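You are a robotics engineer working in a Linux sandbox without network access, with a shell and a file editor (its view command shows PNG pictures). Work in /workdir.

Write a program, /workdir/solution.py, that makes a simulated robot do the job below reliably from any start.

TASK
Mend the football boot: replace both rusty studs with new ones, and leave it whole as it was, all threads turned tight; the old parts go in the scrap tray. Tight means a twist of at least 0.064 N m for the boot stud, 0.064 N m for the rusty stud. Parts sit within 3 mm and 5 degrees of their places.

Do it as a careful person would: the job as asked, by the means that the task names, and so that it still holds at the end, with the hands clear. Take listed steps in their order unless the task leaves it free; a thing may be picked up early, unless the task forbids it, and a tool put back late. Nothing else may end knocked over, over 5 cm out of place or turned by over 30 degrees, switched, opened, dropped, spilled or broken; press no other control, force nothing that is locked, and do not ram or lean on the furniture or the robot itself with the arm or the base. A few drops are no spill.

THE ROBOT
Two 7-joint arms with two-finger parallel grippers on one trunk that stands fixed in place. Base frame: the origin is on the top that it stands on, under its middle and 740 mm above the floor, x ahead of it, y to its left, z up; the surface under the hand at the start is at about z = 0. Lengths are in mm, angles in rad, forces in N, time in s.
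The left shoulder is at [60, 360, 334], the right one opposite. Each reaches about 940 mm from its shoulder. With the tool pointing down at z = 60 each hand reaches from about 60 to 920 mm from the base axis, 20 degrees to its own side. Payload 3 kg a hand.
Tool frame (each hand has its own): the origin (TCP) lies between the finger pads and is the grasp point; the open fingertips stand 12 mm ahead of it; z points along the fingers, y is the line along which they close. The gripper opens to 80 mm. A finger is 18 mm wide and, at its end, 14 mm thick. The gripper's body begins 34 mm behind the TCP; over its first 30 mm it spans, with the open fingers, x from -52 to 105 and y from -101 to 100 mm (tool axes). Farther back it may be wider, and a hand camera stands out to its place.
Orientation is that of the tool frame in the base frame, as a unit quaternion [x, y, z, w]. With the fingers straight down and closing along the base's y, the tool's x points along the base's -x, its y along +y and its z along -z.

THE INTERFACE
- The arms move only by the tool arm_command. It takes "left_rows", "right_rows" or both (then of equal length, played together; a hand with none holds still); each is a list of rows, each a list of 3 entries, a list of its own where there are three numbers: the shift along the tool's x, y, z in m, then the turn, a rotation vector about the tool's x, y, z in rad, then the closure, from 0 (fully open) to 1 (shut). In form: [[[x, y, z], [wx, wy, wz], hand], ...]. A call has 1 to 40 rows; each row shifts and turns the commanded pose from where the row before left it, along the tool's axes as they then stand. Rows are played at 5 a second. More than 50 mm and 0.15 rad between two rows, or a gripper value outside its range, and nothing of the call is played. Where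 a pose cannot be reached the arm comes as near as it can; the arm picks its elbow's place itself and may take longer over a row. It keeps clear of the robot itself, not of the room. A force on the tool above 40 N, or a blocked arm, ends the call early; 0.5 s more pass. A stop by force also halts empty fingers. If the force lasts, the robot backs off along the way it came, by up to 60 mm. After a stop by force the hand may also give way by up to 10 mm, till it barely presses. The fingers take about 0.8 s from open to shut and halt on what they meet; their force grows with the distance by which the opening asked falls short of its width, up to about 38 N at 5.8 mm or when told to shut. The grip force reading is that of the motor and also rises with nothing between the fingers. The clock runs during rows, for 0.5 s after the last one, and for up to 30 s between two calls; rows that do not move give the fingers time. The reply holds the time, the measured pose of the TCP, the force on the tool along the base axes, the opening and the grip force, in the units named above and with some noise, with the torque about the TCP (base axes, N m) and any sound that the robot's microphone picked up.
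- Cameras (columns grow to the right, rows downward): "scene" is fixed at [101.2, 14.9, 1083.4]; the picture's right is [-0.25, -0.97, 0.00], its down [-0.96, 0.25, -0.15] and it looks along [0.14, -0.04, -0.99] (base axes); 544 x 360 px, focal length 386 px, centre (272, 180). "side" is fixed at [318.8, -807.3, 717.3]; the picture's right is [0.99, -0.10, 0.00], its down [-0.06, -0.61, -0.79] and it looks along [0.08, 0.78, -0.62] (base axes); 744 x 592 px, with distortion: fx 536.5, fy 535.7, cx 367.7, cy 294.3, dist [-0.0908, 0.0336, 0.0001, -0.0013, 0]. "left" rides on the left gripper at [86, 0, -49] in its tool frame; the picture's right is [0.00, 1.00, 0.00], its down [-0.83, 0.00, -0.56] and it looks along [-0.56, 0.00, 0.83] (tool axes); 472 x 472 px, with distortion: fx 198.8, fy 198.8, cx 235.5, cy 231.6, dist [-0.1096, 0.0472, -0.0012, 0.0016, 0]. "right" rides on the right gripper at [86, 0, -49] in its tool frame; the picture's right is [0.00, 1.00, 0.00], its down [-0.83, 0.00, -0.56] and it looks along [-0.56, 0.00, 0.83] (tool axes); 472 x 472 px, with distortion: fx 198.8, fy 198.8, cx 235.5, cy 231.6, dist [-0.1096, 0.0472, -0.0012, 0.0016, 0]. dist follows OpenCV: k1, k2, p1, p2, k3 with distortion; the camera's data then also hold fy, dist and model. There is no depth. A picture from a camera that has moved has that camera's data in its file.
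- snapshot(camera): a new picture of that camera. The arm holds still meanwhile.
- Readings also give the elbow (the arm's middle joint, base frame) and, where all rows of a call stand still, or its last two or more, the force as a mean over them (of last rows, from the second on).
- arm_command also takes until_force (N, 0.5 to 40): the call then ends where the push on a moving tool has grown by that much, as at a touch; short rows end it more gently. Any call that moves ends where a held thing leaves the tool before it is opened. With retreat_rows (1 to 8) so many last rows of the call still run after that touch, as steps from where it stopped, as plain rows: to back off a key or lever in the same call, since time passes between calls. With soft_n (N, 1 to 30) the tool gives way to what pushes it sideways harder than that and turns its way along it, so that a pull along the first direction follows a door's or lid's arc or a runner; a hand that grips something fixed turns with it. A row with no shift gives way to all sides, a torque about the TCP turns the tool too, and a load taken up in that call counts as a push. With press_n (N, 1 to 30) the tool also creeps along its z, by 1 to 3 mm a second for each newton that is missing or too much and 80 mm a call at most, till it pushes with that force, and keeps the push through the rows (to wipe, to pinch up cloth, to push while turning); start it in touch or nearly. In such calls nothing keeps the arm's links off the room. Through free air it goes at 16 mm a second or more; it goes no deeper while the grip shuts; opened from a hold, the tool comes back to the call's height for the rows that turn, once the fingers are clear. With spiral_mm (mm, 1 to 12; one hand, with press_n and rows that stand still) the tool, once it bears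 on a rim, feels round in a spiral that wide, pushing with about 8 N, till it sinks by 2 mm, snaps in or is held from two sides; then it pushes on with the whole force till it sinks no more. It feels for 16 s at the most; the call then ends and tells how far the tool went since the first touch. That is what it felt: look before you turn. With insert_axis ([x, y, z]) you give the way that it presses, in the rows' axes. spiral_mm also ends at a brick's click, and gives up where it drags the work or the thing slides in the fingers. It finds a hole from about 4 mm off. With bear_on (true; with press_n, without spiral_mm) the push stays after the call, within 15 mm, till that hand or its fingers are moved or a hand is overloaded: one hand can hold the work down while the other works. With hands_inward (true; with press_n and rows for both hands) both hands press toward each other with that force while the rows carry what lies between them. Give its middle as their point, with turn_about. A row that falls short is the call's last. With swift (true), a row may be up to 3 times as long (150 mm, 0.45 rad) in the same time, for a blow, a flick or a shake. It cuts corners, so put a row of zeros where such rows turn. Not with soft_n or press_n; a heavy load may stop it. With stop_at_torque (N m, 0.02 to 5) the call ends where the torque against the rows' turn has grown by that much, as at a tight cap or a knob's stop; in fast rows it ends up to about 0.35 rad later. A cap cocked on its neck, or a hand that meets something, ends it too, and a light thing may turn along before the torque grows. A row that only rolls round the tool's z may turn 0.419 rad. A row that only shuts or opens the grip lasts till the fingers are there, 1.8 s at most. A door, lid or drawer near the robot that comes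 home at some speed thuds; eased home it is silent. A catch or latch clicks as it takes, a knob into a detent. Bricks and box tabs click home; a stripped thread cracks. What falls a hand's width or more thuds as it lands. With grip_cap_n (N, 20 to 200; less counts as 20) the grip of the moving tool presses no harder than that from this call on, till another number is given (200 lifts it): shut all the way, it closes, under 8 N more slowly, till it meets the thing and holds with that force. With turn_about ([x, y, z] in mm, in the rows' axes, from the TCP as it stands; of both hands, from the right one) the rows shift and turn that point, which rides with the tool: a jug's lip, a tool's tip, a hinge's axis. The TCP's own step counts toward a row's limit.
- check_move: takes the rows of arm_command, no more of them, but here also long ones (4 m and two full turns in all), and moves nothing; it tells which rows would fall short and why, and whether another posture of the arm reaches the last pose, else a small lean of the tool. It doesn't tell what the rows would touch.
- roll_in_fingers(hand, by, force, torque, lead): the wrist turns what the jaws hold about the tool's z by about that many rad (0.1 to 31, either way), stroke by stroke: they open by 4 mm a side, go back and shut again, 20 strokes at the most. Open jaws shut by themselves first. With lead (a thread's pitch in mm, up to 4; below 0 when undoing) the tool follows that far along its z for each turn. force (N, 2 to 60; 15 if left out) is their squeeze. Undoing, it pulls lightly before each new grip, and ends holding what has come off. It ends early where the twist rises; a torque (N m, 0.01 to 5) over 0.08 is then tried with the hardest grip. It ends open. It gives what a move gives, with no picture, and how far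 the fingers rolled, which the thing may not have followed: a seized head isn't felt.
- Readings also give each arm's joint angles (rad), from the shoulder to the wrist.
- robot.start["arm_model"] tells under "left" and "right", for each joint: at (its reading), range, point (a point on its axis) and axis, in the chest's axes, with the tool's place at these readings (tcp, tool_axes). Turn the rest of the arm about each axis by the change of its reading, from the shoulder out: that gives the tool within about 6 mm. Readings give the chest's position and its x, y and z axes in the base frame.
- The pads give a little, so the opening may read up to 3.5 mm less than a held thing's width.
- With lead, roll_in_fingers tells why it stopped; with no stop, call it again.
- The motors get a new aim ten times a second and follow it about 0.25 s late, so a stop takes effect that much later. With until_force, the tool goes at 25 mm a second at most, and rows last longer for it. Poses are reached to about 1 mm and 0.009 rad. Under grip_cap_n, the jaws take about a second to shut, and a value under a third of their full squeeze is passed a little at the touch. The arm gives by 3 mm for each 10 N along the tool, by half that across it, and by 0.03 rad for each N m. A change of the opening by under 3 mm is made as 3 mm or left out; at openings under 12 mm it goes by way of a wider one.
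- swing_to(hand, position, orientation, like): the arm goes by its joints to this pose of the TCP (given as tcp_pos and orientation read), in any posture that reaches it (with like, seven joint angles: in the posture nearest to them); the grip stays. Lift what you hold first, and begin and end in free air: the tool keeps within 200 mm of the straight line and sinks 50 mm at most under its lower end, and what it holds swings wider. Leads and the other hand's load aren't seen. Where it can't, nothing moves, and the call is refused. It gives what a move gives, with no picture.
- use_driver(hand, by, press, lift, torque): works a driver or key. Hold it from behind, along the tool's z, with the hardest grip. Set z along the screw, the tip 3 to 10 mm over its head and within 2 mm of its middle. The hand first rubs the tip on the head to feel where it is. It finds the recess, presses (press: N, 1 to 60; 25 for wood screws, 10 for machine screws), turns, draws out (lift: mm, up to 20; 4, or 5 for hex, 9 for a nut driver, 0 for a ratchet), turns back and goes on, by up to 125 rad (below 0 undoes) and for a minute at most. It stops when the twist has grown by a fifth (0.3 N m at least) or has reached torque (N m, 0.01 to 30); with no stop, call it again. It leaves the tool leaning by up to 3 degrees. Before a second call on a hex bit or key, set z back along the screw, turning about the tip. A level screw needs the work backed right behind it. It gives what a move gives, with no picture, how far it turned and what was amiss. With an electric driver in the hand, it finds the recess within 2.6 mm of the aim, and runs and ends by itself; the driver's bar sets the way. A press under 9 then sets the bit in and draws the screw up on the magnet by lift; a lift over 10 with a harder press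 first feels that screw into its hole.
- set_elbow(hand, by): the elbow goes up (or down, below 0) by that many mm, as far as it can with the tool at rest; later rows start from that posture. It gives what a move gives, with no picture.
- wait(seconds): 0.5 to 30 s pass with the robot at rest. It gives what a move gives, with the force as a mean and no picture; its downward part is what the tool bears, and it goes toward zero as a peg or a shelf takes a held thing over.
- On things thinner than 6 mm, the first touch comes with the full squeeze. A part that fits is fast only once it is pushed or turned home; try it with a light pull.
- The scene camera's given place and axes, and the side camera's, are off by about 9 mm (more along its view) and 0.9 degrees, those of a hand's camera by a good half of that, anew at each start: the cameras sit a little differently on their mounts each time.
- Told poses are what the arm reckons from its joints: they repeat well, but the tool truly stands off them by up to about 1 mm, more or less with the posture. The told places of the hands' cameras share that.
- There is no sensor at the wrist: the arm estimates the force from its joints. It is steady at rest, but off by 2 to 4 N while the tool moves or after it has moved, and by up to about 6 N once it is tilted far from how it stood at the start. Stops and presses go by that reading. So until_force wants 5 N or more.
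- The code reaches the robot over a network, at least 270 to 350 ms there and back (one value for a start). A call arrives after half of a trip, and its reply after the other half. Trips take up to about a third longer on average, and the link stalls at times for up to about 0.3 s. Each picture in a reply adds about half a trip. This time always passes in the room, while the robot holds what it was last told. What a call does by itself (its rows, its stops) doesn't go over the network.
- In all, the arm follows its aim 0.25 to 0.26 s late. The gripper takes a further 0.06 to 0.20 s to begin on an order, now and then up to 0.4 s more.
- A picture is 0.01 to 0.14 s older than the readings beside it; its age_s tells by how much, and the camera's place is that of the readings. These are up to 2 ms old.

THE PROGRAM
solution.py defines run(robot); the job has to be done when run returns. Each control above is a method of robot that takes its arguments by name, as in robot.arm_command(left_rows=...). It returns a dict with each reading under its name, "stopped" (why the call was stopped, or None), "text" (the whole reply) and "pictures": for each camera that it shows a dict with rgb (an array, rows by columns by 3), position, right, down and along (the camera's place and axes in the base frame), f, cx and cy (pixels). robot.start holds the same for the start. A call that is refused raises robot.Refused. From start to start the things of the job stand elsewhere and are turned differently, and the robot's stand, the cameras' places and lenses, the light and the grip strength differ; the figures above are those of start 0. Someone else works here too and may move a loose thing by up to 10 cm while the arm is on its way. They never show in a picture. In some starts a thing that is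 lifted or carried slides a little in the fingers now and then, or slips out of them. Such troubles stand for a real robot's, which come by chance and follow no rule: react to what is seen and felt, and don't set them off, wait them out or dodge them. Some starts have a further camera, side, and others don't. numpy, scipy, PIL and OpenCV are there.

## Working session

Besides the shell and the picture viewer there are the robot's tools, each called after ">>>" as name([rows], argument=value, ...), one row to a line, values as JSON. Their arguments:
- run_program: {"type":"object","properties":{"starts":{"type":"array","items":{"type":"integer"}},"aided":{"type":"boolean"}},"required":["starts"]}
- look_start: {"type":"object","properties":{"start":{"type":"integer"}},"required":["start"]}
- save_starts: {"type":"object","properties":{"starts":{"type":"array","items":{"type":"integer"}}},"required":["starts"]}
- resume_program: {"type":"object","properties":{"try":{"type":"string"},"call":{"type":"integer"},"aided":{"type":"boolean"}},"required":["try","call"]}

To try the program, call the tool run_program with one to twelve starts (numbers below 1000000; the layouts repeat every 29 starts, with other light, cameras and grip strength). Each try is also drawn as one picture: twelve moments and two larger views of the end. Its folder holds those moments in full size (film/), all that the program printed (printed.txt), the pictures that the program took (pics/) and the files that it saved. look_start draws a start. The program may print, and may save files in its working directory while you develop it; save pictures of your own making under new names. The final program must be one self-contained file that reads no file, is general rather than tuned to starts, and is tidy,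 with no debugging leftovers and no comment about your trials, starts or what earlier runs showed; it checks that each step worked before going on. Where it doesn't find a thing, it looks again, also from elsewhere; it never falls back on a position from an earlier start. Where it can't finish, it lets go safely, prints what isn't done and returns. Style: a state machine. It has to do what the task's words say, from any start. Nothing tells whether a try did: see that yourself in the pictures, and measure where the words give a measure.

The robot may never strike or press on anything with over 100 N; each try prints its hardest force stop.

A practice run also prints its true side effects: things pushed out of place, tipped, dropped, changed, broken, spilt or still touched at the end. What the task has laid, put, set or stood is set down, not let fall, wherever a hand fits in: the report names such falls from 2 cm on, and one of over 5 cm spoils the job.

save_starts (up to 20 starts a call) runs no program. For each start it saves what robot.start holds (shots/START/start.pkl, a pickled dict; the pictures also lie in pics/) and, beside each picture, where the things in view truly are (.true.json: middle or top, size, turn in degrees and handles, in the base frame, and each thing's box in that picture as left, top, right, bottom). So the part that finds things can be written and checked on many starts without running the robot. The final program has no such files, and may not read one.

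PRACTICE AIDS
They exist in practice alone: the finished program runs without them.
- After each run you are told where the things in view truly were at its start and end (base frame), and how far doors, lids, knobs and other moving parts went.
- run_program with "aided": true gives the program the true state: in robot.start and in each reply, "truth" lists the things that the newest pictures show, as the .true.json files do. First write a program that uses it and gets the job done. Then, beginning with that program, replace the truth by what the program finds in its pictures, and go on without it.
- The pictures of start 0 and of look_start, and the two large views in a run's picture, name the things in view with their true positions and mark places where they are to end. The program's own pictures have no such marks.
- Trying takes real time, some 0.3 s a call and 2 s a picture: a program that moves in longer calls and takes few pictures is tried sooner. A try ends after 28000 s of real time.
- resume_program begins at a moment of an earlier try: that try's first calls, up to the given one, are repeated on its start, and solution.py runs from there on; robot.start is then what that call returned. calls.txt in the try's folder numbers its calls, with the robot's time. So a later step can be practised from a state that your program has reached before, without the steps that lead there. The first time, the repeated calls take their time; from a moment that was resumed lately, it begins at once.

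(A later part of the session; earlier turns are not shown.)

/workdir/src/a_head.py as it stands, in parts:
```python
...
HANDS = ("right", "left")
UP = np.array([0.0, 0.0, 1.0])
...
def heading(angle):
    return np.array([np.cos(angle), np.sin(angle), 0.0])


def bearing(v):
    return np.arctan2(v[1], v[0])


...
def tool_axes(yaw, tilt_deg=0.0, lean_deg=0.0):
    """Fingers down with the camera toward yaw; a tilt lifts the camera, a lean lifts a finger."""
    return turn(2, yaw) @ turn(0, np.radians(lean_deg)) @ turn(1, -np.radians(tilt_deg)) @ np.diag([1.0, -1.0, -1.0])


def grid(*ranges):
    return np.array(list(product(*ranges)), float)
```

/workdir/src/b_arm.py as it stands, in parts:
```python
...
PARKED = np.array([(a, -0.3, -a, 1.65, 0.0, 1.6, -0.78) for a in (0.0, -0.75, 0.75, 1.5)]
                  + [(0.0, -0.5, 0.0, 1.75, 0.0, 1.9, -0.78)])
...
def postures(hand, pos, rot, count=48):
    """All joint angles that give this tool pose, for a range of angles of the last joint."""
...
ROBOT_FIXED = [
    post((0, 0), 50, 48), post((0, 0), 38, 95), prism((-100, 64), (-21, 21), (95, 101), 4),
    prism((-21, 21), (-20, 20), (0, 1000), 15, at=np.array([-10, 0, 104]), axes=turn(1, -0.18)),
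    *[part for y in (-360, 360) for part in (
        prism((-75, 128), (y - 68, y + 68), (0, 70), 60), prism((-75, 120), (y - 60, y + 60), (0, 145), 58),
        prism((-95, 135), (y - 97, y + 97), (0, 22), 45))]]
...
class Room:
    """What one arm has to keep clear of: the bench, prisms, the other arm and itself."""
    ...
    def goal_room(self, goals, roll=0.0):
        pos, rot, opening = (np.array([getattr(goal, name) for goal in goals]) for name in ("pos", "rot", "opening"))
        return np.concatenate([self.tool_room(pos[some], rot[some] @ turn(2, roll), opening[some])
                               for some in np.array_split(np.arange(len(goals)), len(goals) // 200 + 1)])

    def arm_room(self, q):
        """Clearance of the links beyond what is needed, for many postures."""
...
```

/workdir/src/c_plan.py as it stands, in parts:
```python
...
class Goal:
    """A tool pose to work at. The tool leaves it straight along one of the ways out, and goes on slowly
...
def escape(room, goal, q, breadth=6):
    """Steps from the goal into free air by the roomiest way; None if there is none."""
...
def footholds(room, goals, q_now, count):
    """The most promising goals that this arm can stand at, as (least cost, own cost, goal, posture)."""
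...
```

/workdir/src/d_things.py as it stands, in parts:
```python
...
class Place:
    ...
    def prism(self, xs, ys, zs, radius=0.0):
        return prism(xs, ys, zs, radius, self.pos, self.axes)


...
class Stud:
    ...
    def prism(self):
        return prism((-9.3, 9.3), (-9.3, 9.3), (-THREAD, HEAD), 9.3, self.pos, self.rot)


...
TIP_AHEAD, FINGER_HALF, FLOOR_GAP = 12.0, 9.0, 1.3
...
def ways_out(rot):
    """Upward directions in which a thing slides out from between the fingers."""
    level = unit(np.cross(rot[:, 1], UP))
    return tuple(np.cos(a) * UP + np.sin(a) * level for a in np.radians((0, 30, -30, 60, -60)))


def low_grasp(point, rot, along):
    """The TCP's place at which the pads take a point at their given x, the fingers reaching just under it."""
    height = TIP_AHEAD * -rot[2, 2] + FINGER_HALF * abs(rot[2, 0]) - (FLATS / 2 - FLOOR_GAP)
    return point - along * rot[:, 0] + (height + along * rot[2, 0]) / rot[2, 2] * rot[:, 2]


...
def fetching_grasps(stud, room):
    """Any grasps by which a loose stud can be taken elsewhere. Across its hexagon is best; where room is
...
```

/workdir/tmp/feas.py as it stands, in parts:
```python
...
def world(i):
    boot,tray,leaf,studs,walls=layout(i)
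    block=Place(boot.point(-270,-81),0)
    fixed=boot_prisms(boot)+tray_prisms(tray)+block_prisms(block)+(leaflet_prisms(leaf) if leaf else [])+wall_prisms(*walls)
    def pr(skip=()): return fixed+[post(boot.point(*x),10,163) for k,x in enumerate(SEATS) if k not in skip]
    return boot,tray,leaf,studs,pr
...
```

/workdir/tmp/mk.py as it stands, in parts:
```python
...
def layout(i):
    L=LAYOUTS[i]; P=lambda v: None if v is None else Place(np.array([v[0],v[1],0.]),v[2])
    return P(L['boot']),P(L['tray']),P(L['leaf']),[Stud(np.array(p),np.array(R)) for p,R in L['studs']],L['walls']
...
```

```bash
cd /workdir && sed -n 200,460p src/i_job.py; cat src/z_run.py; cat dev/drun.py dev/log.py; cat tmp/feas.py
```

```text
        stopped = self.body.roll(hand, **options) or ""
        rolled = self.body.readings["fingers rolled"]
        if self.body.width(hand) < EMPTY:
            seat.stud = "rusty" if seat.stud == "rusty" else "missing"
            raise Trouble("there is no stud between the fingers")
        seat.turned += rolled
        if abs(rolled) > 10 and not stopped:
            seat.felt.append(self.body.pose(hand)[0])
            self.move_seat(seat, np.mean(seat.felt, 0))
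        return stopped

    def discard(self):
        """Sets the rusty stud down in the tray."""
        hand, body = self.hand, self.body
        for _ in range(4):
            try:
                _, goal = self.go_near(tray_poses(self.held, self.tray, self.scrap), hands=[hand], short=4)
            except NoWay:
                return self.set_down
            tray, score = find_tray([self.look(hand)])
            in_place = score > 0.3 and norm(tray.pos - self.tray.pos) < 18 and abs(np.sin(tray.yaw - self.tray.yaw)) < 0.3
            if in_place and self.lower(hand, goal, 14):
                self.scrap.append(body.pose(hand)[0] * [1, 1, 0])
                self.let_go(goal.opening)
                return self.choose
            self.look_into_tray([hand])
        raise Trouble("the rusty stud cannot be set down in the tray")

    def lower(self, hand, goal, within):
        """Lowers what the hand holds till it touches; tells whether that is where it should be."""
        body = self.body
        if body.feel_along(hand, body.ahead(hand, body.way_back[hand][:0:-1]), GENTLE, 8):
            body.feel_along(hand, [(goal.pos - 8 * UP, goal.rot)], TOUCHING, 6)
        return norm(body.pose(hand)[0] - goal.pos) < within

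    def let_go(self, opening):
        self.body.grip(self.hand, opening)
        self.held = None
        self.body.back_out(self.hand)

    def search(self):
        """Looks for loose studs again, each time from elsewhere."""
        self.loose = []
        if self.astray():
            self.look_into_tray()
        views = self.look_round(OVERLOOKS[self.searches % 2])
        self.searches += 1
        for x, y in ((-100, 0), (-90, 90), (70, 90), (70, -90), (-90, -90)) if self.searches > 1 else ():
            try:
                views.append(self.look_at(self.boot.point(x, y), (260, 320)))
            except NoWay:
                continue
        tray, score = find_tray(views)
        if score > 0.35 and norm(tray.pos - self.tray.pos) > 15:
            self.tray = tray
        self.note_spots(views)
        return self.choose

    def inspect(self, spot, rusty):
        """Looks at a place from close by and notes the loose studs round it."""
        view = self.look_at(spot, (140, 180, 230, 290))
        near = [speck for speck in specks(view, rusty, self.floor_at) if norm(speck - spot) < 130]
        self.loose = [stud for stud in self.loose if norm(stud.middle - spot) > 18]
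        for point in [spot] + near:
            if all(norm(point - stud.middle) > 15 for stud in self.loose) and in_sight(view, point, self.fixed, 0):
                stud, match = fit_loose(view, point, self.floor_at(point))
                if match > GOOD_MATCH and not (stud.rusty and self.in_tray(point)):
                    self.loose.append(stud)
        for spots in self.spots.values():
            spots[:] = [other for other in spots if all(norm(other - stud.middle) > 18 for stud in self.loose)]

    def wanted_studs(self):
        rusty = self.astray() > 0
        needed = self.astray() or len(self.seats_with("missing"))
        while self.spots[rusty] and sum(stud.rusty == rusty for stud in self.loose) < needed:
            try:
                self.inspect(self.spots[rusty].pop(0), rusty)
            except NoWay:
                continue
        return [stud for stud in self.loose if stud.rusty == rusty]

    def grasps(self, studs):
        """Approaches to loose studs: to fit one at once or, where that is not easy, to fetch it."""
        self.body.withdraw()
        found = []
        for stud in studs:
            if not stud.rusty and abs(stud.axis[2]) < 0.5:
                found += self.body.plan(noted(fitting_grasps(stud), (stud, True)), self.prisms(stud))
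        for stud in studs if all(approach.cost > 3.5 for approach in found) else ():
            prisms = self.prisms(stud)
            goals = [goal for hand in HANDS for goal in fetching_grasps(stud, Room(hand, prisms, PARKED[0]))]
            found += self.body.plan(noted(goals, (stud, False)), prisms, dict.fromkeys(HANDS, 2.0))
        return sorted(found, key=lambda approach: approach.cost)

    def pick(self):
        """Takes up a loose stud."""
        body, studs = self.body, self.wanted_studs()
        try:
            hand, goal = body.go_near(self.grasps(studs), short=2)
        except NoWay:
            return self.search if self.searches < MOST_SEARCHES else self.give_up
        stud, fitting = goal.note
        view, shift = self.look(hand), np.zeros(3)
        if in_sight(view, stud.middle, self.fixed, 0):
            again, match = fit_loose(view, stud.middle, self.floor_at(stud.middle))
            if match > 0.5 and norm(again.middle - stud.middle) < 6:
                shift = goal.rot[:, 1] * (goal.rot[:, 1] @ (again.middle - stud.middle))
            elif not self.doubted:
                self.doubted = True
                self.inspect(stud.middle, stud.rusty)
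                return self.choose
        self.doubted = False
        self.loose.remove(stud)
        self.spots[stud.rusty].insert(0, stud.middle)
        self.close_in(hand, shift)
        width = body.grip(hand, 0)
        self.hand, self.held = hand, stud.seen_from(*body.pose(hand))
        self.held.pos[1] = -MIDDLE * self.held.axis[1]
        body.back_out(hand)
        self.spots[stud.rusty].pop(0)
        self.searches = 0
        if fitting and width < CORNERS + 0.5:
            return self.insert
        return self.discard if stud.rusty else self.set_down

    def give_up(self):
        """Goes on without a rusty stud that is not to be had. Without a new one the work ends."""
        if not self.astray():
            return None
        self.written_off, self.searches = self.written_off + self.astray(), 0
        return self.choose

    def set_down(self):
        """Lays the held stud on an open part of the bench, where it is easy to take up again."""
        hand, prisms = self.hand, self.prisms()
        spots = grid(np.arange(200, 561, 40), np.arange(-560, 561, 40), (0,))
        high = np.min([p.distance(spots + 60 * UP) for p in prisms + ROBOT_FIXED if p.centre[2] > 20], 0)
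        low = np.min([p.distance(spots) for p in prisms], 0)
        merit = np.minimum(high, 190) + np.minimum(low, 100) - norm(spots - [330, 0, 0]) / 10
        goals = []
        for _ in range(4):
            spot = spots[merit.argmax()]
            merit[norm(spots - spot) < 120] = -np.inf
            trials = [goal for yaw in YAWS[::2] for goal in noted(fitting_grasps(lying(spot + FLATS / 2 * UP, yaw)), yaw)]
            holds = [hold for h in HANDS for hold in footholds(Room(h, prisms, PARKED[0]), trials, PARKED[0], 12)]
            for yaw, tilt in product(YAWS, (-28, -FITTING_TILT, 0, 15, 30, 42)):
                rot = tool_axes(yaw, tilt)
                ease = [min([4.0] + [least for least, _, goal, _ in holds
                                     if np.cos(goal.note - bearing(rot @ self.held.axis) - off) > 0.95])
                        for off in (-0.5, 0, 0.5)]
                lowest = max(-(self.held.points() @ rot[2]).min(), TIP_AHEAD * -rot[2, 2] + FINGER_HALF * abs(rot[2, 0]))
                cost = np.mean(ease) + 5 * abs(rot[2] @ self.held.axis) + abs(tilt) / 100
                goals.append(Goal(spot + (lowest + FLOOR_GAP) * UP, rot, cost, 36.0))
        _, goal = self.go_near(goals, hands=[hand], short=2)
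        if not self.lower(hand, goal, 22):
            raise Trouble("something is in the way of setting the stud down")
        self.spots[self.held.rusty].insert(0, goal.pos * [1, 1, 0] + FLATS / 2 * UP)
        self.let_go(goal.opening)
        return self.choose

    def insert(self):
        """Stands the held stud in an empty seat. One that has slid far in the fingers needs a new aim."""
        hand, held = self.hand, self.held
        from_above = held.axis[2] < -0.7
        seats = [seat for seat in self.seats_with("missing") if not (from_above and seat is self.seat)] or [self.seat]
        for _ in range(3):
            goals = [goal for seat in seats for goal in noted(standing_poses(held, seat.pos), seat)]
            _, goal = self.go_near(goals, hands=[hand], short=2)
            slide, clearness = (0 * UP, 0) if from_above else slide_in_fingers(self.look(hand), held)
            if clearness > 0.25 and norm(slide) > 4.5:
                held.pos = held.pos + 0.9 * slide
                continue
            seat = goal.note
            seat.stud, seat.turned, self.door = "standing", 0.0, None if from_above else seat
            if self.lower(hand, goal, 6) and self.feel_in(hand, goal):
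                self.let_go(goal.opening)
                return self.choose
            seat.stud = "missing"
        raise Trouble("the stud does not go into its seat")

    def feel_in(self, hand, goal):
        """Feels for the hole with the stud's thread; tells whether it has sunk in, or holds against a light pull.
        One that sinks far has gone over the seat's edge."""
        body = self.body
        touched = body.pose(hand)[0]
        felt = body.play(hand, [STILL] * 3, press_n=6, spiral_mm=5, insert_axis=(-UP @ goal.rot).tolist()) or ""
        here = body.pose(hand)[0]
        body.amend(hand, (here - goal.pos) * [1, 1, 0])
        return "sank" in felt and here[2] > touched[2] - 4 or not body.move_to(hand, here + 8 * UP, TOUCHING, 6)

    def tighten(self):
        """Screws a standing stud home, till two rolls in a row end at the torque.
        One that jams on the way, or turns without end, is taken out again."""
        seat, body = self.seat, self.body

        def height():
            return GRIP_HEIGHT + max(TRAVEL - seat.turned * PITCH / (2 * np.pi), 0)

        hand, goal = self.go_near(top_grasps(seat.pos, height()), [seat], short=2)
        self.close_in(hand, np.zeros(3))
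        firm = 0
        while firm < 2 and seat.turned < 3 * FULL_TURNS:
            before = seat.turned
            stopped = self.turn_stud(hand, seat, by=25, lead=PITCH, torque=TIGHT)
            firm = firm + 1 if "torque" in stopped else 0
            if not firm and seat.turned - before < 1:
                raise Trouble(f"the stud cannot be turned: {stopped}")
            body.grip(hand, goal.opening)
            body.move_to(hand, seat.pos + height() * UP)
        body.back_out(hand)
        if firm < 2 or seat.turned < FULL_TURNS:
            return self.unscrew
        seat.stud = "good"
        return self.choose

    def check(self):
        """A last look: both rusty studs have to lie in the tray."""
        self.look_into_tray()
        return self.choose if self.astray() else None

    def recover(self):
        """After a trouble: gets the hands clear, and puts down what one of them still holds."""
        body = self.body
        if self.held and body.opening[self.hand] > 0:
            self.held = None
        for hand in HANDS:
            if 0 < body.opening[hand] < 24:
                body.grip(hand, 26)
        body.withdraw()
        if self.held:
            return self.discard if self.held.rusty else self.set_down
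        return self.choose if self.seats else self.survey

    def leave(self):
        """Puts down what is still held, and takes both arms away."""
        body = self.body
        if self.held and body.opening[self.hand] == 0:
            try:
                self.set_down()
            except Trouble:
                pos, rot = body.pose(self.hand)
                body.way_back[self.hand] = [(pos * [1, 1, 0], rot), (pos + 20 * UP, rot)]
                body.feel_along(self.hand, body.way_back[self.hand][:1], force=6)
                self.let_go(30)
        body.withdraw()
        for hand in HANDS:
            body.park(hand, self.prisms(), rests(hand, self.prisms())[0])

    def undone(self):
        if not self.seats:
            return ["the boot was not found, so no stud is replaced"]
        lacks = {"rusty": "a rusty stud is still on the boot", "missing": "a seat of the boot has no stud",
                 "standing": "a new stud is not tight"}
        lost = ["a rusty stud is not in the scrap tray"] * (self.astray() + self.written_off)
        return [lacks[seat.stud] for seat in self.seats if seat.stud != "good"] + lost


def noted(goals, note):
    for goal in goals:
        goal.note = note
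    return goals


def run(robot):
    job = Job(robot)
    state, troubles = job.survey, 0
    for _ in range(MOST_STEPS):
        try:
            state = state()
        except (Trouble, robot.Refused) as trouble:
            print(f"{state.__name__}: {trouble}")
            state, troubles = job.recover, troubles + 1
        if state is None or troubles > MOST_TROUBLES:
            break
    try:
        job.leave()
    except (Trouble, robot.Refused) as trouble:
        print(f"leave: {trouble}")
    for what in job.undone():
        print("Not done:", what)

# ======== dev run
import traceback
def tstuds(robot): return true_studs(robot.truth or [])
def near_true(robot,p):
    S=tstuds(robot)
    return min(S,key=lambda s:norm(s.middle-p)) if S else None
def run(robot):
    robot=Logged(robot); job=Job(robot); state=job.survey; n=0
    g=globals(); fl=g['fit_loose']
    def fit2(view,middle,floor):
        s,m=fl(view,middle,floor); t=near_true(robot,s.middle)
        log('  fit %.2f'%m,s.middle.round(),'ax',s.axis.round(1),'rusty' if s.rusty else '','' if t is None else 'err %s tool %s ang %.0f'%((s.middle-t.middle).round(1),((s.middle-t.middle)@view.pose[1]).round(1),np.degrees(np.arccos(min(1,abs(s.axis@t.axis))))))
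        return s,m
    g['fit_loose']=fit2
    gn=job.body.go_near
    def gn2(A,short=0):
        h,goal=gn(A,short); a=[a for a in A if a.goal is goal and a.room.hand==h][0]
        log('  near',h[0],'#%d/%d c%.1f'%([x is a for x in A].index(True),len(A),a.cost),goal.pos.round(),'y%.0f t%.0f o%.0f n%d'%(np.degrees(bearing(goal.rot[:,0])),np.degrees(np.arcsin(goal.rot[2,0])),goal.opening,len(a.path)))
        return h,goal
    job.body.go_near=gn2
    lo=job.lower
    def lo2(h,goal,w):
        if robot.truth is not None:
            job.look(h); t=near_true(robot,job.body.pose(h)[0]); t=(t or job.held).seen_from(*job.body.pose(h))
            log('  before lowering: held mid',job.held.middle.round(1),job.held.axis.round(2),'true',t.middle.round(1),t.axis.round(2),'w',job.body.width(h))
        return lo(h,goal,w)
    job.lower=lo2
    bo=job.body.back_out
    def bo2(h):
        had=len(job.body.way_back[h])>1; bo(h)
        if had and job.held is not None and h==job.hand and robot.truth:
            job.look(h); t=near_true(robot,job.body.pose(h)[0]); t=(t or job.held).seen_from(*job.body.pose(h))
            log('  held mid',job.held.middle.round(1),job.held.axis.round(2),'true',t.middle.round(1),t.axis.round(2),'w',job.body.width(h))
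    job.body.back_out=bo2
    troubles=0
    if RESUME: state=load_job(job,base64.b64decode(RESUME))
    while state and n<STATES and troubles<8:
        if state.__name__!='choose': open('j%03d.pkl'%robot.n,'wb').write(dump_job(job,state.__name__))
        n+=1; log('##',state.__name__,'call',robot.n,'t%.0f'%job.body.readings['time'])
        try:
            was=state.__name__; state=state()
            if was in('survey',): log('  seats',[(s.stud,s.pos.round(1).tolist()) for s in job.seats if s.stud!='good'],'spots',[s.round().tolist() for s in job.spots[False][:4]],job.mounts)
            if was in('unscrew','tighten'): log('  seat',job.seat.stud,job.seat.pos.round(1),'turned %.1f'%job.seat.turned)
            if was in('check','search'): log('  scrap',[p.round() for p in job.scrap],'spots',{k:[s.round().tolist() for s in v[:5]] for k,v in job.spots.items()})
        except (Trouble,robot.Refused) as e:
            log('TROUBLE',e); print('TROUBLE',was,robot.n,e); state=job.recover; troubles+=1
        except Exception:
            traceback.print_exc(); return
    if n==STATES<90: return
    try: job.leave()
    except Trouble as e: print('leave',e)
    print('undone',job.undone(),'states',n)

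# ======== dev logging
import pickle, time
np.set_printoptions(precision=2, suppress=True, linewidth=200)
def log(*a):
    with open('log.txt','a') as f: print(*a,file=f)
class Logged:
    def __init__(s, robot):
        s.r=robot; s.start=robot.start; s.Refused=robot.Refused; s.n=0; s.last=robot.start; s.truth=robot.start.get('truth'); s.quiet=True
    def __getattr__(s, name):
        def f(**k):
            s.n+=1
            try: r=getattr(s.r,name)(**k)
            except s.Refused as e:
                log(f'[{s.n}] {name} REFUSED',str(e)[:200]); raise
            if name=='snapshot':
                s.truth=r.get('truth')
                pickle.dump({**{a:b for a,b in s.last.items() if a!='arm_model'},**r},open(f's{s.n:03d}.pkl','wb'))
                log(f'[{s.n}] snap',k['camera']); return r
            if name=='check_move':
                if 'every row' not in r['text']: log(f'[{s.n}] check',r['text'][:200])
                return r
            s.last=r
            h=k.get('hand') or ('left' if 'left_rows' in k else 'right')
            extra=[l for l in r['text'].split('\n') if l.strip() and not l.startswith(('left_','chest','right_','left j','right j','time'))]
            opt={a:b for a,b in k.items() if a not in('hand','left_rows','right_rows','position','orientation','like')}
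            n=len(k.get(h+'_rows',[])) or ''
            dq='dq %.2f'%np.abs(np.array(k['like'])-r[h+'_joint angles']).max() if 'like' in k else ''
            log(f'[{s.n}] t{r["time"]:.0f} {name[:5]} {h[0]} {n} {opt or ""} ->',r[h+'_tcp_pos'],'w',r[h+'_width'],'F',r[h+'_force'],dq,*extra,*(['q',np.array(r[h+'_joint angles'])] if dq else []))
            return r
        return f
def true_studs(truth):
    out=[]
    for t in truth:
        if 'stud' in t['name']:
            R=turn(2,np.radians(t['yaw']))@turn(0,np.radians(t['tilt']))
            out.append(Stud(np.array(t['centre'],float)-R[:,2]*6.5,R,t['name']=='rusty stud'))
    return out
def show(robot,near,rad=40):
    print('   truth',[(t['name'][:5],t['centre'],t['yaw'],t['tilt'],t['foot_top_z']) for t in robot.truth if 'stud' in t['name'] and norm(np.array(t['centre'])-near)<rad])
def held(robot,b,h):
    p,R=b.pose(h)
    for s in true_studs(robot.truth):
        if norm(s.pos-p)<28: print('   in tool: base',(s.pos-p)@R,'axis',s.axis@R,'x',s.rot[:,0]@R,'world',s.pos,s.axis)

import io,base64
class _P(pickle.Pickler):
    def persistent_id(s,o): return o.__name__ if isinstance(o,type) and o.__name__ in ('Place','Stud','Seat','Prism') else None
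class _U(pickle.Unpickler):
    def persistent_load(s,n): return globals()[n]
def dump_job(job,state):
    f=io.BytesIO(); _P(f).dump(({k:v for k,v in job.__dict__.items() if k not in('robot','body') and not callable(v)},{k:getattr(job.body,k) for k in('opening','way_back','rolled')},state)); return f.getvalue()
def load_job(job,data):
    a,b,state=_U(io.BytesIO(data)).load(); job.__dict__.update(a); job.body.__dict__.update(b); return getattr(job,state)
RESUME=None; STATES=90
exec(open('/workdir/dev/env.py').read())
def world(i):
    boot,tray,leaf,studs,walls=layout(i)
    block=Place(boot.point(-270,-81),0)
    fixed=boot_prisms(boot)+tray_prisms(tray)+block_prisms(block)+(leaflet_prisms(leaf) if leaf else [])+wall_prisms(*walls)
    def pr(skip=()): return fixed+[post(boot.point(*x),10,163) for k,x in enumerate(SEATS) if k not in skip]
    return boot,tray,leaf,studs,pr
_w=ways_to
def ways_to(g,p,h,q): return _w(g,p,dict.fromkeys(h,0.),q)
# def wt
Q={h:PARKED[0] for h in HANDS}
def desc(A):
    if not A: return 'NONE'
    a=A[0]; r=a.goal.rot
    return '%s c%.1f y%.0f t%.0f o%.0f n%d'%(a.room.hand[0],a.cost,np.degrees(bearing(r[:,0])),np.degrees(np.arcsin(r[2,0])),a.goal.opening,len(a.path))
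if __name__=='__main__' and len(sys.argv)>1:
  for i in map(int,sys.argv[1:]):
    boot,tray,leaf,studs,pr=world(i); out=[]; t0=time.time()
    for k,s in enumerate(studs):
        P=pr()+[studs[1-k].prism()]
        L=ways_to(looks_at(s.middle,pr()+ROBOT_FIXED,(140,180,230,290)),P+[s.prism()],HANDS,Q)
        A=ways_to(fitting_grasps(s),P,HANDS,Q) if abs(s.axis[2])<.5 else []
        o='look %.0f '%norm(L[0].goal.pos+L[0].goal.rot@CAMERA_AT-s.middle) if L else 'NOLOOK '
        o+='fit '+desc(A)
        if not A or A[0].cost>4:
            A=ways_to([g for h in HANDS for g in fetching_grasps(s,Room(h,P,PARKED[0]))],P,HANDS,Q)
            o+=' fetch '+desc(A)
        out.append(o)
    print(i,' | '.join(out),'t%.0f'%(time.time()-t0),flush=True)
```

```bash
cd /workdir && ls shots/3/pics; cat dev/env.py; export OMP_NUM_THREADS=1; time python3 tmp/feas.py 3; python3 - <<'E'
exec(open('/workdir/dev/env.py').read())
boot,tray,leaf,studs,walls=layout(3)
print(boot,tray,leaf,walls)
for s in studs: print(s.middle,s.axis,(s.middle-boot.pos)@boot.axes)
E
```

```text
000_left.json
000_left.png
000_left.true.json
000_right.json
000_right.png
000_right.true.json
000_scene.json
000_scene.png
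000_scene.true.json
000_side.json
000_side.png
000_side.true.json
import glob,os,sys
os.chdir('/workdir')
exec(''.join(open(f).read() for f in sorted(glob.glob('src/[a-y]_*.py'))+['dev/log.py']))
sys.path.insert(0,'/workdir/dev'); from mont import mont
exec(open('dev/layouts.py').read())
def load(f,h=None):
    r=pickle.load(open(f,'rb')); h=h or list(r['pictures'])[0]
    v=View(r['pictures'][h],h,(np.array(r[h+'_tcp_pos']),Rotation.from_quat(r[h+'_orientation']).as_matrix()),r[h+'_width'],{x:np.array(r[x+'_joint angles']) for x in HANDS}); v.truth=r.get('truth'); v.r=r; v.f=f
    return v
def run_views(d,calib=True):
    V=[load(f) for f in sorted(glob.glob(d+'/s[0-9]*.pkl'))]
    if os.path.exists(d+'/tags.pkl'):
        i,tags=pickle.load(open(d+'/tags.pkl','rb'))
        for v in V: v.tag=tags.get(int(v.f[-7:-4]),''); v.layout=i
    if calib:
        for h in HANDS:
            vs=[v for v in V if v.hand==h]
            if not vs: continue
            m,s=find_mount(vs[:3])
            for v in vs: v.remount(m); v.mount=m
    return V
def crop(v,X,half=40,s=4,pts=None,lines=None):
    u=v.project(np.asarray(X,float)); x0,y0=int(u[0])-half,int(u[1])-half
    M=np.array([[s,0,-x0*s+(s-1)/2],[0,s,-y0*s+(s-1)/2]],float)
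    im=cv2.warpAffine(np.ascontiguousarray(v.picture['rgb'][:,:,::-1]),M,(2*half*s,2*half*s),flags=cv2.INTER_CUBIC)
    for P,c in (pts or []):
        for p in np.asarray(P).reshape(-1,2)*s+M[:,2]: cv2.circle(im,(int(round(p[0])),int(round(p[1]))),1,c,-1)
    return im
_M={}
def view_of(d,n):
    v=load(f'{d}/s{n:03d}.pkl')
    if (d,v.hand) not in _M:
        V0=[load(f) for f in sorted(glob.glob(d+'/s[0-9]*.pkl'))[:6]]
        _M[d,v.hand]=find_mount([x for x in V0 if x.hand==v.hand])[0]
    v.remount(_M[d,v.hand]); return v
def tiles(ims,cols):
    ims=list(ims)
    while len(ims)%cols: ims.append(np.zeros_like(ims[0]))
    return np.vstack([np.hstack(ims[i:i+cols]) for i in range(0,len(ims),cols)])
def label(im,t):
    cv2.putText(im,t,(3,14),cv2.FONT_HERSHEY_SIMPLEX,0.45,(0,255,255),1); return im
3 look 140 fit NONE fetch NONE | look 140 fit NONE fetch r c1.6 y-145 t33 o28 n10 t6
Place(pos=array([ 246., -100.,    0.]), yaw=1.5707963267948966) Place(pos=array([278., 187.,   0.]), yaw=-0.9948376736367679) Place(pos=array([ 514., -198.,    0.]), yaw=-0.3141592653589793) [-54.0, 866.0, -790.0, 600.0]
[ 186. -232.    8.] [ 0.91 -0.41  0.  ] [-132.   60.    8.]
[ 367. -163.    8.] [-0.79 -0.62  0.  ] [ -63. -121.    8.]
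real	0m6.138s
user	0m5.715s
sys	0m0.369s
```

View /workdir/shots/3/pics/000_scene.png

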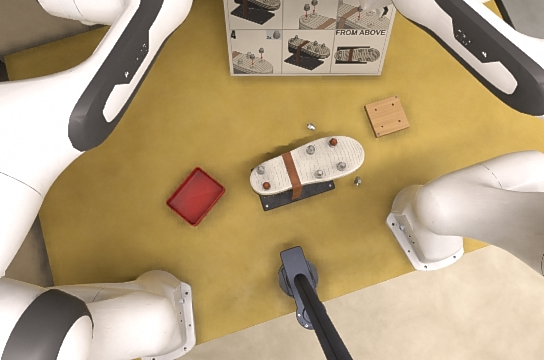

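```bash
cd /workdir && export OMP_NUM_THREADS=1; cat > tmp/l3.py <<'E'
import sys
sys.argv=sys.argv[:1]
exec(open('/workdir/tmp/feas.py').read())
boot,tray,leaf,studs,pr=world(3)
s=studs[0]; P=pr()+[studs[1].prism()]
for h in HANDS:
    room=Room(h,P,PARKED[0])
    G=fetching_grasps(s,room)
    print(h,len(G))
    if G:
        gaps=room.goal_room(G)
        for i in np.argsort(-gaps)[:12]:
            g=G[i]; r=g.rot
            q=postures(h,g.pos,g.rot)
            ar=room.arm_room(q).max() if len(q) else None
            print('  gap %.1f y%.0f t%.0f o%.0f c%.1f'%(gaps[i],np.degrees(bearing(r[:,0])),np.degrees(np.arcsin(r[2,0])),g.opening,g.cost),len(q),ar)
        F=footholds(room,G,PARKED[0],40)
        print(' footholds',len(F))
        for least,own,g,q in F[:10]:
            r=g.rot
            print('  least %.1f y%.0f t%.0f o%.0f'%(least,np.degrees(bearing(r[:,0])),np.degrees(np.arcsin(r[2,0])),g.opening),q, escape(room,g,q) is not None)
E
python3 tmp/l3.py
```

```text
right 0
left 0
```

```bash
cd /workdir && export OMP_NUM_THREADS=1; cat > tmp/l3b.py <<'E'
import sys
sys.argv=sys.argv[:1]
exec(open('/workdir/tmp/feas.py').read())
boot,tray,leaf,studs,pr=world(3)
s=studs[0]; P=pr()+[studs[1].prism()]
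def grasp(yaw,tilt,lean,aside,along):
    rot = tool_axes(yaw, tilt, lean)
    endwise = abs(rot[:, 1] @ s.axis)
    op=28 + 8 * endwise + 1.7 * abs(aside)
    pos = low_grasp(s.pos + 5.5 * s.axis, tool_axes(yaw,tilt), along - np.clip(FINGER_HALF * rot[2, 0], -4.2, 4.2))
    pos = pos+aside*rot[:,1]*[1,1,0]+UP*abs(rot[2,1])*(op/2+14)
    return Goal(pos, rot, 0, op, ways_out(rot))
rng=np.random.default_rng(0)
for KC,name in ((KEPT_CLEAR,'kept'),(ROBOT_FIXED,'fixed')):
  KEPT_CLEAR=KC
  for ml in (0,15,30):
    for h in HANDS:
        room=Room(h,P,PARKED[0])
        low,high=np.array((-np.pi,-60,-ml,-25,-4)),np.array((np.pi,75,ml,25,4))
        S=rng.uniform(low,high,(3000,5))
        for it in range(6):
            G=[grasp(*x) for x in S]; gaps=room.goal_room(G)
            best=S[np.argsort(-gaps)[:150]]; bg=np.sort(-gaps)[:150]
            S=np.vstack([best,(best.repeat(8,0)+rng.normal(0,(0.08,3,3,3,0.7),(1200,5))).clip(low,high)])
        print(name,ml,h,'gap %.1f'%-bg[0],(best[0]*[57.3,1,1,1,1]).round(0), 'others',[(round(-g,1),(b*[57.3,1,1,1,1]).round(0).tolist()) for g,b in list(zip(bg,best))[50::50]])
E
python3 tmp/l3b.py
```

```text
kept 0 right gap -1.4 [12.  3.  0. 25.  4.] others [(np.float64(-2.6), [10.0, 4.0, 0.0, 25.0, 2.0]), (np.float64(-3.2), [14.0, 3.0, 0.0, 25.0, 4.0])]
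kept 0 left gap -1.4 [11.  3.  0. 25.  4.] others [(np.float64(-3.3), [10.0, 3.0, 0.0, 25.0, 2.0]), (np.float64(-3.8), [16.0, 2.0, 0.0, 25.0, 3.0])]
kept 15 right gap -0.4 [21.  3. 15. 25.  1.] others [(np.float64(-1.5), [19.0, 3.0, 15.0, 22.0, -0.0]), (np.float64(-2.0), [15.0, 2.0, 8.0, 25.0, 2.0])]
kept 15 left gap -0.6 [21.  3. 15. 25. -0.] others [(np.float64(-1.7), [20.0, 2.0, 15.0, 23.0, -1.0]), (np.float64(-2.2), [17.0, 4.0, 13.0, 20.0, -2.0])]
kept 30 right gap 1.9 [26.  3. 30. 25.  3.] others [(np.float64(0.3), [25.0, 1.0, 25.0, 25.0, 4.0]), (np.float64(-0.2), [22.0, 0.0, 20.0, 22.0, 3.0])]
kept 30 left gap 2.8 [28.  8. 30. 25. -3.] others [(np.float64(1.0), [25.0, 5.0, 30.0, 24.0, -2.0]), (np.float64(0.5), [60.0, 6.0, -30.0, -25.0, 3.0])]
fixed 0 right gap 6.7 [-97. -21.   0.   8.  -4.] others [(np.float64(5.3), [-96.0, -21.0, 0.0, 7.0, -3.0]), (np.float64(4.8), [-98.0, -24.0, 0.0, 4.0, 0.0])]
fixed 0 left gap 5.7 [-177.  -15.    0.  -22.   -2.] others [(np.float64(4.0), [83.0, 23.0, 0.0, -21.0, -3.0]), (np.float64(3.6), [-178.0, -13.0, 0.0, -19.0, -3.0])]
fixed 15 right gap 7.6 [-174.  -36.   15.   21.   -2.] others [(np.float64(6.0), [-172.0, -37.0, 14.0, 19.0, 2.0]), (np.float64(5.2), [-173.0, -37.0, 14.0, 18.0, -1.0])]
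fixed 15 left gap 7.8 [-174.  -36.   15.   20.   -2.] others [(np.float64(5.5), [180.0, -38.0, 15.0, 18.0, -4.0]), (np.float64(4.7), [180.0, -36.0, 15.0, 16.0, -4.0])]
fixed 30 right gap 14.6 [ 55.  26. -30. -25.  -3.] others [(np.float64(12.6), [57.0, 25.0, -29.0, -25.0, -2.0]), (np.float64(11.9), [180.0, -43.0, 22.0, 21.0, -3.0])]
fixed 30 left gap 13.1 [ 58.  20. -30. -25.   1.] others [(np.float64(10.8), [180.0, -42.0, 22.0, 20.0, -4.0]), (np.float64(9.9), [27.0, 19.0, 30.0, 25.0, -4.0])]
```

```bash
cd /workdir && export OMP_NUM_THREADS=1; cat > tmp/l3c.py <<'E'
import sys
sys.argv=sys.argv[:1]
exec(open('/workdir/tmp/feas.py').read())
boot,tray,leaf,studs,pr=world(3)
s=studs[0]; P=pr()+[studs[1].prism()]
def grasp(yaw,tilt,aside,along):
    rot = tool_axes(yaw, tilt)
    endwise = abs(rot[:, 1] @ s.axis)
    op=min(28 + 8 * endwise + 1.7 * abs(aside),80)
    pos = low_grasp(s.pos + 5.5 * s.axis, rot, along - np.clip(FINGER_HALF * rot[2, 0], -4.2, 4.2))
    return Goal(pos+aside*rot[:,1], rot, 0, op, ways_out(rot))
rng=np.random.default_rng(0)
for ma,ml in ((25,4),(28,4),(28,7),(28,10)):
    for h in HANDS:
        room=Room(h,P,PARKED[0])
        low,high=np.array((-np.pi,-60,-ma,-ml)),np.array((np.pi,75,ma,ml))
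        S=rng.uniform(low,high,(3000,4))
        for it in range(6):
            G=[grasp(*x) for x in S]; gaps=room.goal_room(G)
            o=np.argsort(-gaps)[:150]; best=S[o]; bg=gaps[o]; BG=[G[i] for i in o]
            S=np.vstack([best,(best.repeat(8,0)+rng.normal(0,(0.06,2,2,0.7),(1200,4))).clip(low,high)])
        print(ma,ml,h,'gap %.1f'%bg[0],(best[0]*[57.3,1,1,1]).round(0),(bg>0).sum())
        F=footholds(room,BG,PARKED[0],40)
        print('  footholds',len(F),[ (round(l,1),escape(room,g,q) is not None) for l,o,g,q in F[:6]])
E
python3 tmp/l3c.py; grep -rn "fall short" runs/0[23]*/log.txt | head -30 | cut -c1-260
```

```text
25 4 right gap -2.6 [11.  4. 25.  1.] 0
  footholds 0 []
25 4 left gap -1.5 [12.  2. 25.  4.] 0
  footholds 0 []
28 4 right gap -2.1 [13.  4. 28.  0.] 0
  footholds 0 []
28 4 left gap -1.0 [12.  2. 26.  4.] 0
  footholds 0 []
28 7 right gap -0.9 [14.  2. 28.  3.] 0
  footholds 0 []
28 7 left gap -0.9 [11.  2. 23.  7.] 0
  footholds 0 []
28 10 right gap -1.8 [153.  55. -28.  10.] 0
  footholds 0 []
28 10 left gap -1.1 [13.  2. 28.  4.] 0
  footholds 0 []
runs/034_start30/log.txt:81:[65] check right hand would fall short: row 2, 3, 4, 5 (row 2: the arm would meet the other arm; short by 15.0 mm and 0.0 rad; no clear posture reaches the last pose from here; it does with the tool turned by [-
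runs/034_start30/log.txt:82:[66] check right hand would fall short: row 1, 2, 3, 4, 5 (row 1: the arm would meet the other arm; short by 3.0 mm and 0.0 rad; no clear posture reaches the last pose from here; it does with the tool turned by 
runs/034_start30/log.txt:83:[67] check right hand would fall short: row 1, 2, 3, 4, 5 (row 1: the arm would meet the other arm; short by 3.0 mm and 0.0 rad; no clear posture reaches the last pose from here; it does with the tool turned by 
runs/034_start30/log.txt:84:[68] check right hand would fall short: row 1, 2, 3, 4, 5 (row 1: the arm would meet the other arm; short by 3.0 mm and 0.0 rad; no clear posture reaches the last pose from here; it does with the tool turned by 
runs/034_start30/log.txt:85:[69] check right hand would fall short: row 2, 3, 4, 5 (row 2: the arm would meet the other arm; short by 18.0 mm and 0.0 rad; no clear posture reaches the last pose from here; it does with the tool turned by [-
runs/034_start30/log.txt:86:[70] check right hand would fall short: row 2, 3, 4, 5 (row 2: the arm would meet the other arm; short by 13.0 mm and 0.0 rad; no clear posture reaches the last pose from here; it does with the tool turned by [-
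runs/034_start30/log.txt:87:[71] check right hand would fall short: row 2, 3, 4, 5 (row 2: the arm would meet the other arm; short by 9.0 mm and 0.0 rad; no clear posture reaches the last pose from here; it does with the tool turned by [-0
runs/034_start30/log.txt:88:[72] check right hand would fall short: row 1, 2, 3, 4, 5 (row 1: the arm would meet the other arm; short by 6.0 mm and 0.0 rad; no clear posture reaches the last pose from here; it does with the tool turned by 
runs/034_start30/log.txt:89:[73] check right hand would fall short: row 1, 2, 3, 4, 5 (row 1: the arm would meet the other arm; short by 6.0 mm and 0.0 rad; no clear posture reaches the last pose from here; it does with the tool turned by 
runs/034_start30/log.txt:90:[74] check right hand would fall short: row 1, 2, 3, 4, 5 (row 1: the arm would meet the other arm; short by 6.0 mm and 0.0 rad; no clear posture reaches the last pose from here; it does with the tool turned by 
runs/034_start30/log.txt:91:[75] check right hand would fall short: row 2, 3, 4, 5 (row 2: the arm would meet the other arm; short by 17.0 mm and 0.0 rad; no clear posture reaches the last pose from here; it does with the tool turned by [-
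runs/034_start30/log.txt:92:[76] check right hand would fall short: row 2, 3, 4, 5 (row 2: the arm would meet the other arm; short by 7.0 mm and 0.0 rad; no clear posture reaches the last pose from here; it does with the tool turned by [-0
runs/034_start30/log.txt:97:[79] check right hand would fall short: row 2, 3, 4, 5 (row 2: the arm would meet the other arm; short by 15.0 mm and 0.0 rad; no clear posture reaches the last pose from here; it does with the tool turned by [-
runs/034_start30/log.txt:98:[80] check right hand would fall short: row 1, 2, 3, 4, 5 (row 1: the arm would meet the other arm; short by 3.0 mm and 0.0 rad; no clear posture reaches the last pose from here; it does with the tool turned by 
runs/034_start30/log.txt:99:[81] check right hand would fall short: row 1, 2, 3, 4, 5 (row 1: the arm would meet the other arm; short by 3.0 mm and 0.0 rad; no clear posture reaches the last pose from here; it does with the tool turned by 
runs/034_start30/log.txt:100:[82] check right hand would fall short: row 1, 2, 3, 4, 5 (row 1: the arm would meet the other arm; short by 3.0 mm and 0.0 rad; no clear posture reaches the last pose from here; it does with the tool turned by 
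runs/034_start30/log.txt:101:[83] check right hand would fall short: row 2, 3, 4, 5 (row 2: the arm would meet the other arm; short by 18.0 mm and 0.0 rad; no clear posture reaches the last pose from here; it does with the tool turned by [-
runs/034_start30/log.txt:102:[84] check right hand would fall short: row 2, 3, 4, 5 (row 2: the arm would meet the other arm; short by 13.0 mm and 0.0 rad; no clear posture reaches the last pose from here; it does with the tool turned by [-
runs/034_start30/log.txt:103:[85] check right hand would fall short: row 2, 3, 4, 5 (row 2: the arm would meet the other arm; short by 9.0 mm and 0.0 rad; no clear posture reaches the last pose from here; it does with the tool turned by [-0
runs/034_start30/log.txt:104:[86] check right hand would fall short: row 1, 2, 3, 4, 5 (row 1: the arm would meet the other arm; short by 6.0 mm and 0.0 rad; no clear posture reaches the last pose from here; it does with the tool turned by 
runs/034_start30/log.txt:105:[87] check right hand would fall short: row 1, 2, 3, 4, 5 (row 1: the arm would meet the other arm; short by 6.0 mm and 0.0 rad; no clear posture reaches the last pose from here; it does with the tool turned by 
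runs/034_start30/log.txt:106:[88] check right hand would fall short: row 1, 2, 3, 4, 5 (row 1: the arm would meet the other arm; short by 6.0 mm and 0.0 rad; no clear posture reaches the last pose from here; it does with the tool turned by 
runs/034_start30/log.txt:107:[89] check right hand would fall short: row 2, 3, 4, 5 (row 2: the arm would meet the other arm; short by 17.0 mm and 0.0 rad; no clear posture reaches the last pose from here; it does with the tool turned by [-
runs/034_start30/log.txt:108:[90] check right hand would fall short: row 2, 3, 4, 5 (row 2: the arm would meet the other arm; short by 7.0 mm and 0.0 rad; no clear posture reaches the last pose from here; it does with the tool turned by [-0
runs/034_start30/log.txt:113:[93] check right hand would fall short: row 2, 3, 4, 5 (row 2: the arm would meet the other arm; short by 15.0 mm and 0.0 rad; no clear posture reaches the last pose from here; it does with the tool turned by [-
runs/034_start30/log.txt:114:[94] check right hand would fall short: row 1, 2, 3, 4, 5 (row 1: the arm would meet the other arm; short by 3.0 mm and 0.0 rad; no clear posture reaches the last pose from here; it does with the tool turned by 
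runs/034_start30/log.txt:115:[95] check right hand would fall short: row 1, 2, 3, 4, 5 (row 1: the arm would meet the other arm; short by 3.0 mm and 0.0 rad; no clear posture reaches the last pose from here; it does with the tool turned by 
runs/034_start30/log.txt:116:[96] check right hand would fall short: row 1, 2, 3, 4, 5 (row 1: the arm would meet the other arm; short by 3.0 mm and 0.0 rad; no clear posture reaches the last pose from here; it does with the tool turned by 
runs/034_start30/log.txt:117:[97] check right hand would fall short: row 2, 3, 4, 5 (row 2: the arm would meet the other arm; short by 18.0 mm and 0.0 rad; no clear posture reaches the last pose from here; it does with the tool turned by [-
runs/034_start30/log.txt:118:[98] check right hand would fall short: row 2, 3, 4, 5 (row 2: the arm would meet the other arm; short by 13.0 mm and 0.0 rad; no clear posture reaches the last pose from here; it does with the tool turned by [-
```

```bash
cd /workdir && export OMP_NUM_THREADS=1; cat > tmp/l3d.py <<'E'
import sys
sys.argv=sys.argv[:1]
exec(open('/workdir/tmp/feas.py').read())
boot,tray,leaf,studs,pr=world(3)
s=studs[0]; P=pr()+[studs[1].prism()]
def nudge(yaw,tilt,lean,way,op):
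    rot = tool_axes(yaw, tilt, lean); d=heading(way)
    side=-np.sign(rot[2,1]) or 1
    tip=grid((-9,9),(side*op/2,side*(op/2+14)) if op>1 else (-14,14),(12,))@rot.T
    front=(tip@d).max()
    mid=tip.mean(0)
    pos=s.middle*[1,1,0]-(mid-d*(mid@d))*[1,1,0]-d*(front+16)+UP*(2.5-tip[:,2].min())
    return [Goal(pos+d*k, rot, 0, op, ways_out(rot)) for k in (0,15,30,45)]
rng=np.random.default_rng(0)
for op in (0,40,80):
    for h in HANDS:
        room=Room(h,P,PARKED[0])
        low,high=np.array((-np.pi,-60,-35,-np.pi)),np.array((np.pi,75,35,np.pi))
        S=rng.uniform(low,high,(3000,4))
        for it in range(5):
            G=[nudge(*x,op) for x in S]; gaps=room.goal_room([g for gs in G for g in gs]).reshape(-1,4).min(1)
            o=np.argsort(-gaps)[:150]; best=S[o]; bg=gaps[o]; BG=[G[i][0] for i in o]
            S=np.vstack([best,(best.repeat(8,0)+rng.normal(0,(0.06,3,3,0.1),(1200,4))).clip(low,high)])
        print(op,h,'gap %.1f'%bg[0],(best[0]*[57.3,1,1,57.3]).round(0),(bg>0).sum(),[(round(float(g),1),(b*[57.3,1,1,57.3]).round(0).tolist()) for g,b in list(zip(bg,best))[50::50]])
        F=footholds(room,BG,PARKED[0],40)
        print('  footholds',len(F),[ (round(float(l),1),escape(room,g,q) is not None) for l,o,g,q in F[:6]])
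E
time python3 tmp/l3d.py
```

```text
0 right gap -5.1 [ 19.   3.  32. 118.] 0 [(-8.6, [25.0, 2.0, 32.0, 126.0]), (-9.2, [-170.0, -20.0, 30.0, -94.0])]
  footholds 0 []
0 left gap -4.9 [ 20.   4.  32. 110.] 0 [(-7.6, [25.0, 1.0, 29.0, 98.0]), (-8.4, [20.0, 2.0, 27.0, 98.0])]
  footholds 0 []
40 right gap -9.1 [127.  62.  -9. 114.] 0 [(-10.7, [127.0, 61.0, -4.0, 126.0]), (-11.4, [125.0, 63.0, -4.0, 124.0])]
  footholds 0 []
40 left gap -8.0 [128.  63.  -8. -62.] 0 [(-10.1, [127.0, 61.0, -6.0, 123.0]), (-10.6, [127.0, 58.0, -7.0, 120.0])]
  footholds 0 []
80 right gap -4.8 [119.  66. -17. -70.] 0 [(-6.9, [121.0, 63.0, -13.0, -52.0]), (-7.5, [122.0, 66.0, -14.0, 143.0])]
  footholds 0 []
80 left gap -5.3 [119.  67. -18. 107.] 0 [(-7.8, [126.0, 68.0, -13.0, 147.0]), (-8.6, [122.0, 66.0, -18.0, -57.0])]
  footholds 0 []
real	0m40.306s
user	0m36.478s
sys	0m3.781s
```

```bash
cd /workdir && ls -t tmp/*.py dev/*.py | head -50; ls runs | head -60 | tr '\n' ' '; grep -rhn "fall short" runs/0[23]*/log.txt | sed 's/.*(row [0-9]*: //' | cut -c1-60 | sed 's/short by.*//' | sort | uniq -c; grep -l "KEPT\|keep" tmp/*.py dev/*.py
```

```text
tmp/l3d.py
tmp/l3c.py
tmp/l3b.py
tmp/l3.py
tmp/resume.py
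tmp/mk2.py
dev/drun.py
dev/log.py
tmp/t7.py
tmp/t5.py
tmp/t4.py
tmp/t6.py
tmp/r3.py
tmp/r2.py
tmp/r1.py
tmp/t1.py
tmp/t3.py
dev/env.py
dev/sub.py
tmp/t2.py
dev/rebuild.py
tmp/c4.py
dev/p3.py
tmp/c3.py
tmp/c2.py
dev/p2.py
tmp/feas.py
dev/p1.py
tmp/c1.py
tmp/d2.py
tmp/d1.py
tmp/feas2.py
tmp/hard.py
tmp/v5.py
tmp/v4.py
tmp/v3.py
tmp/v2.py
tmp/v1.py
tmp/t.py
dev/e15.py
dev/layouts.py
tmp/mk.py
dev/e14.py
dev/truth.py
dev/e13.py
dev/e12.py
dev/e11.py
dev/e10.py
dev/e9.py
dev/e8.py
002_start1 004_start0 005_start0 006_start0 007_start0 008_start0 009_start0 010_start0 011_start0 012_start0 013_start0 014_start0 015_start0 016_start0 017_start0 018_start16 019_start29 019_start30 019_start31 019_start32 019_start34 019_start35 020_start58 021_start58 022_start29 023_start29 024_start29 025_start29 026_start29 027_start50 028_start31 029_start29 029_start47 030_start47 031_start47 032_start47 033_start47 034_start30 034_start33 034_start36 034_start45 034_start57 034_start58 035_start59 035_start60 035_start62 035_start63 035_start64 035_start67 035_start70 035_start71 035_start74 035_start77 035_start79 035_start83 036_start59 036_start60 036_start62 036_start63 036_start64     108 joint 2, 7 at its end (1 is at the shoulder); 
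    125 the arm would meet the other arm; 
    108 the arm would meet the robot's body; 
tmp/l3b.py
```

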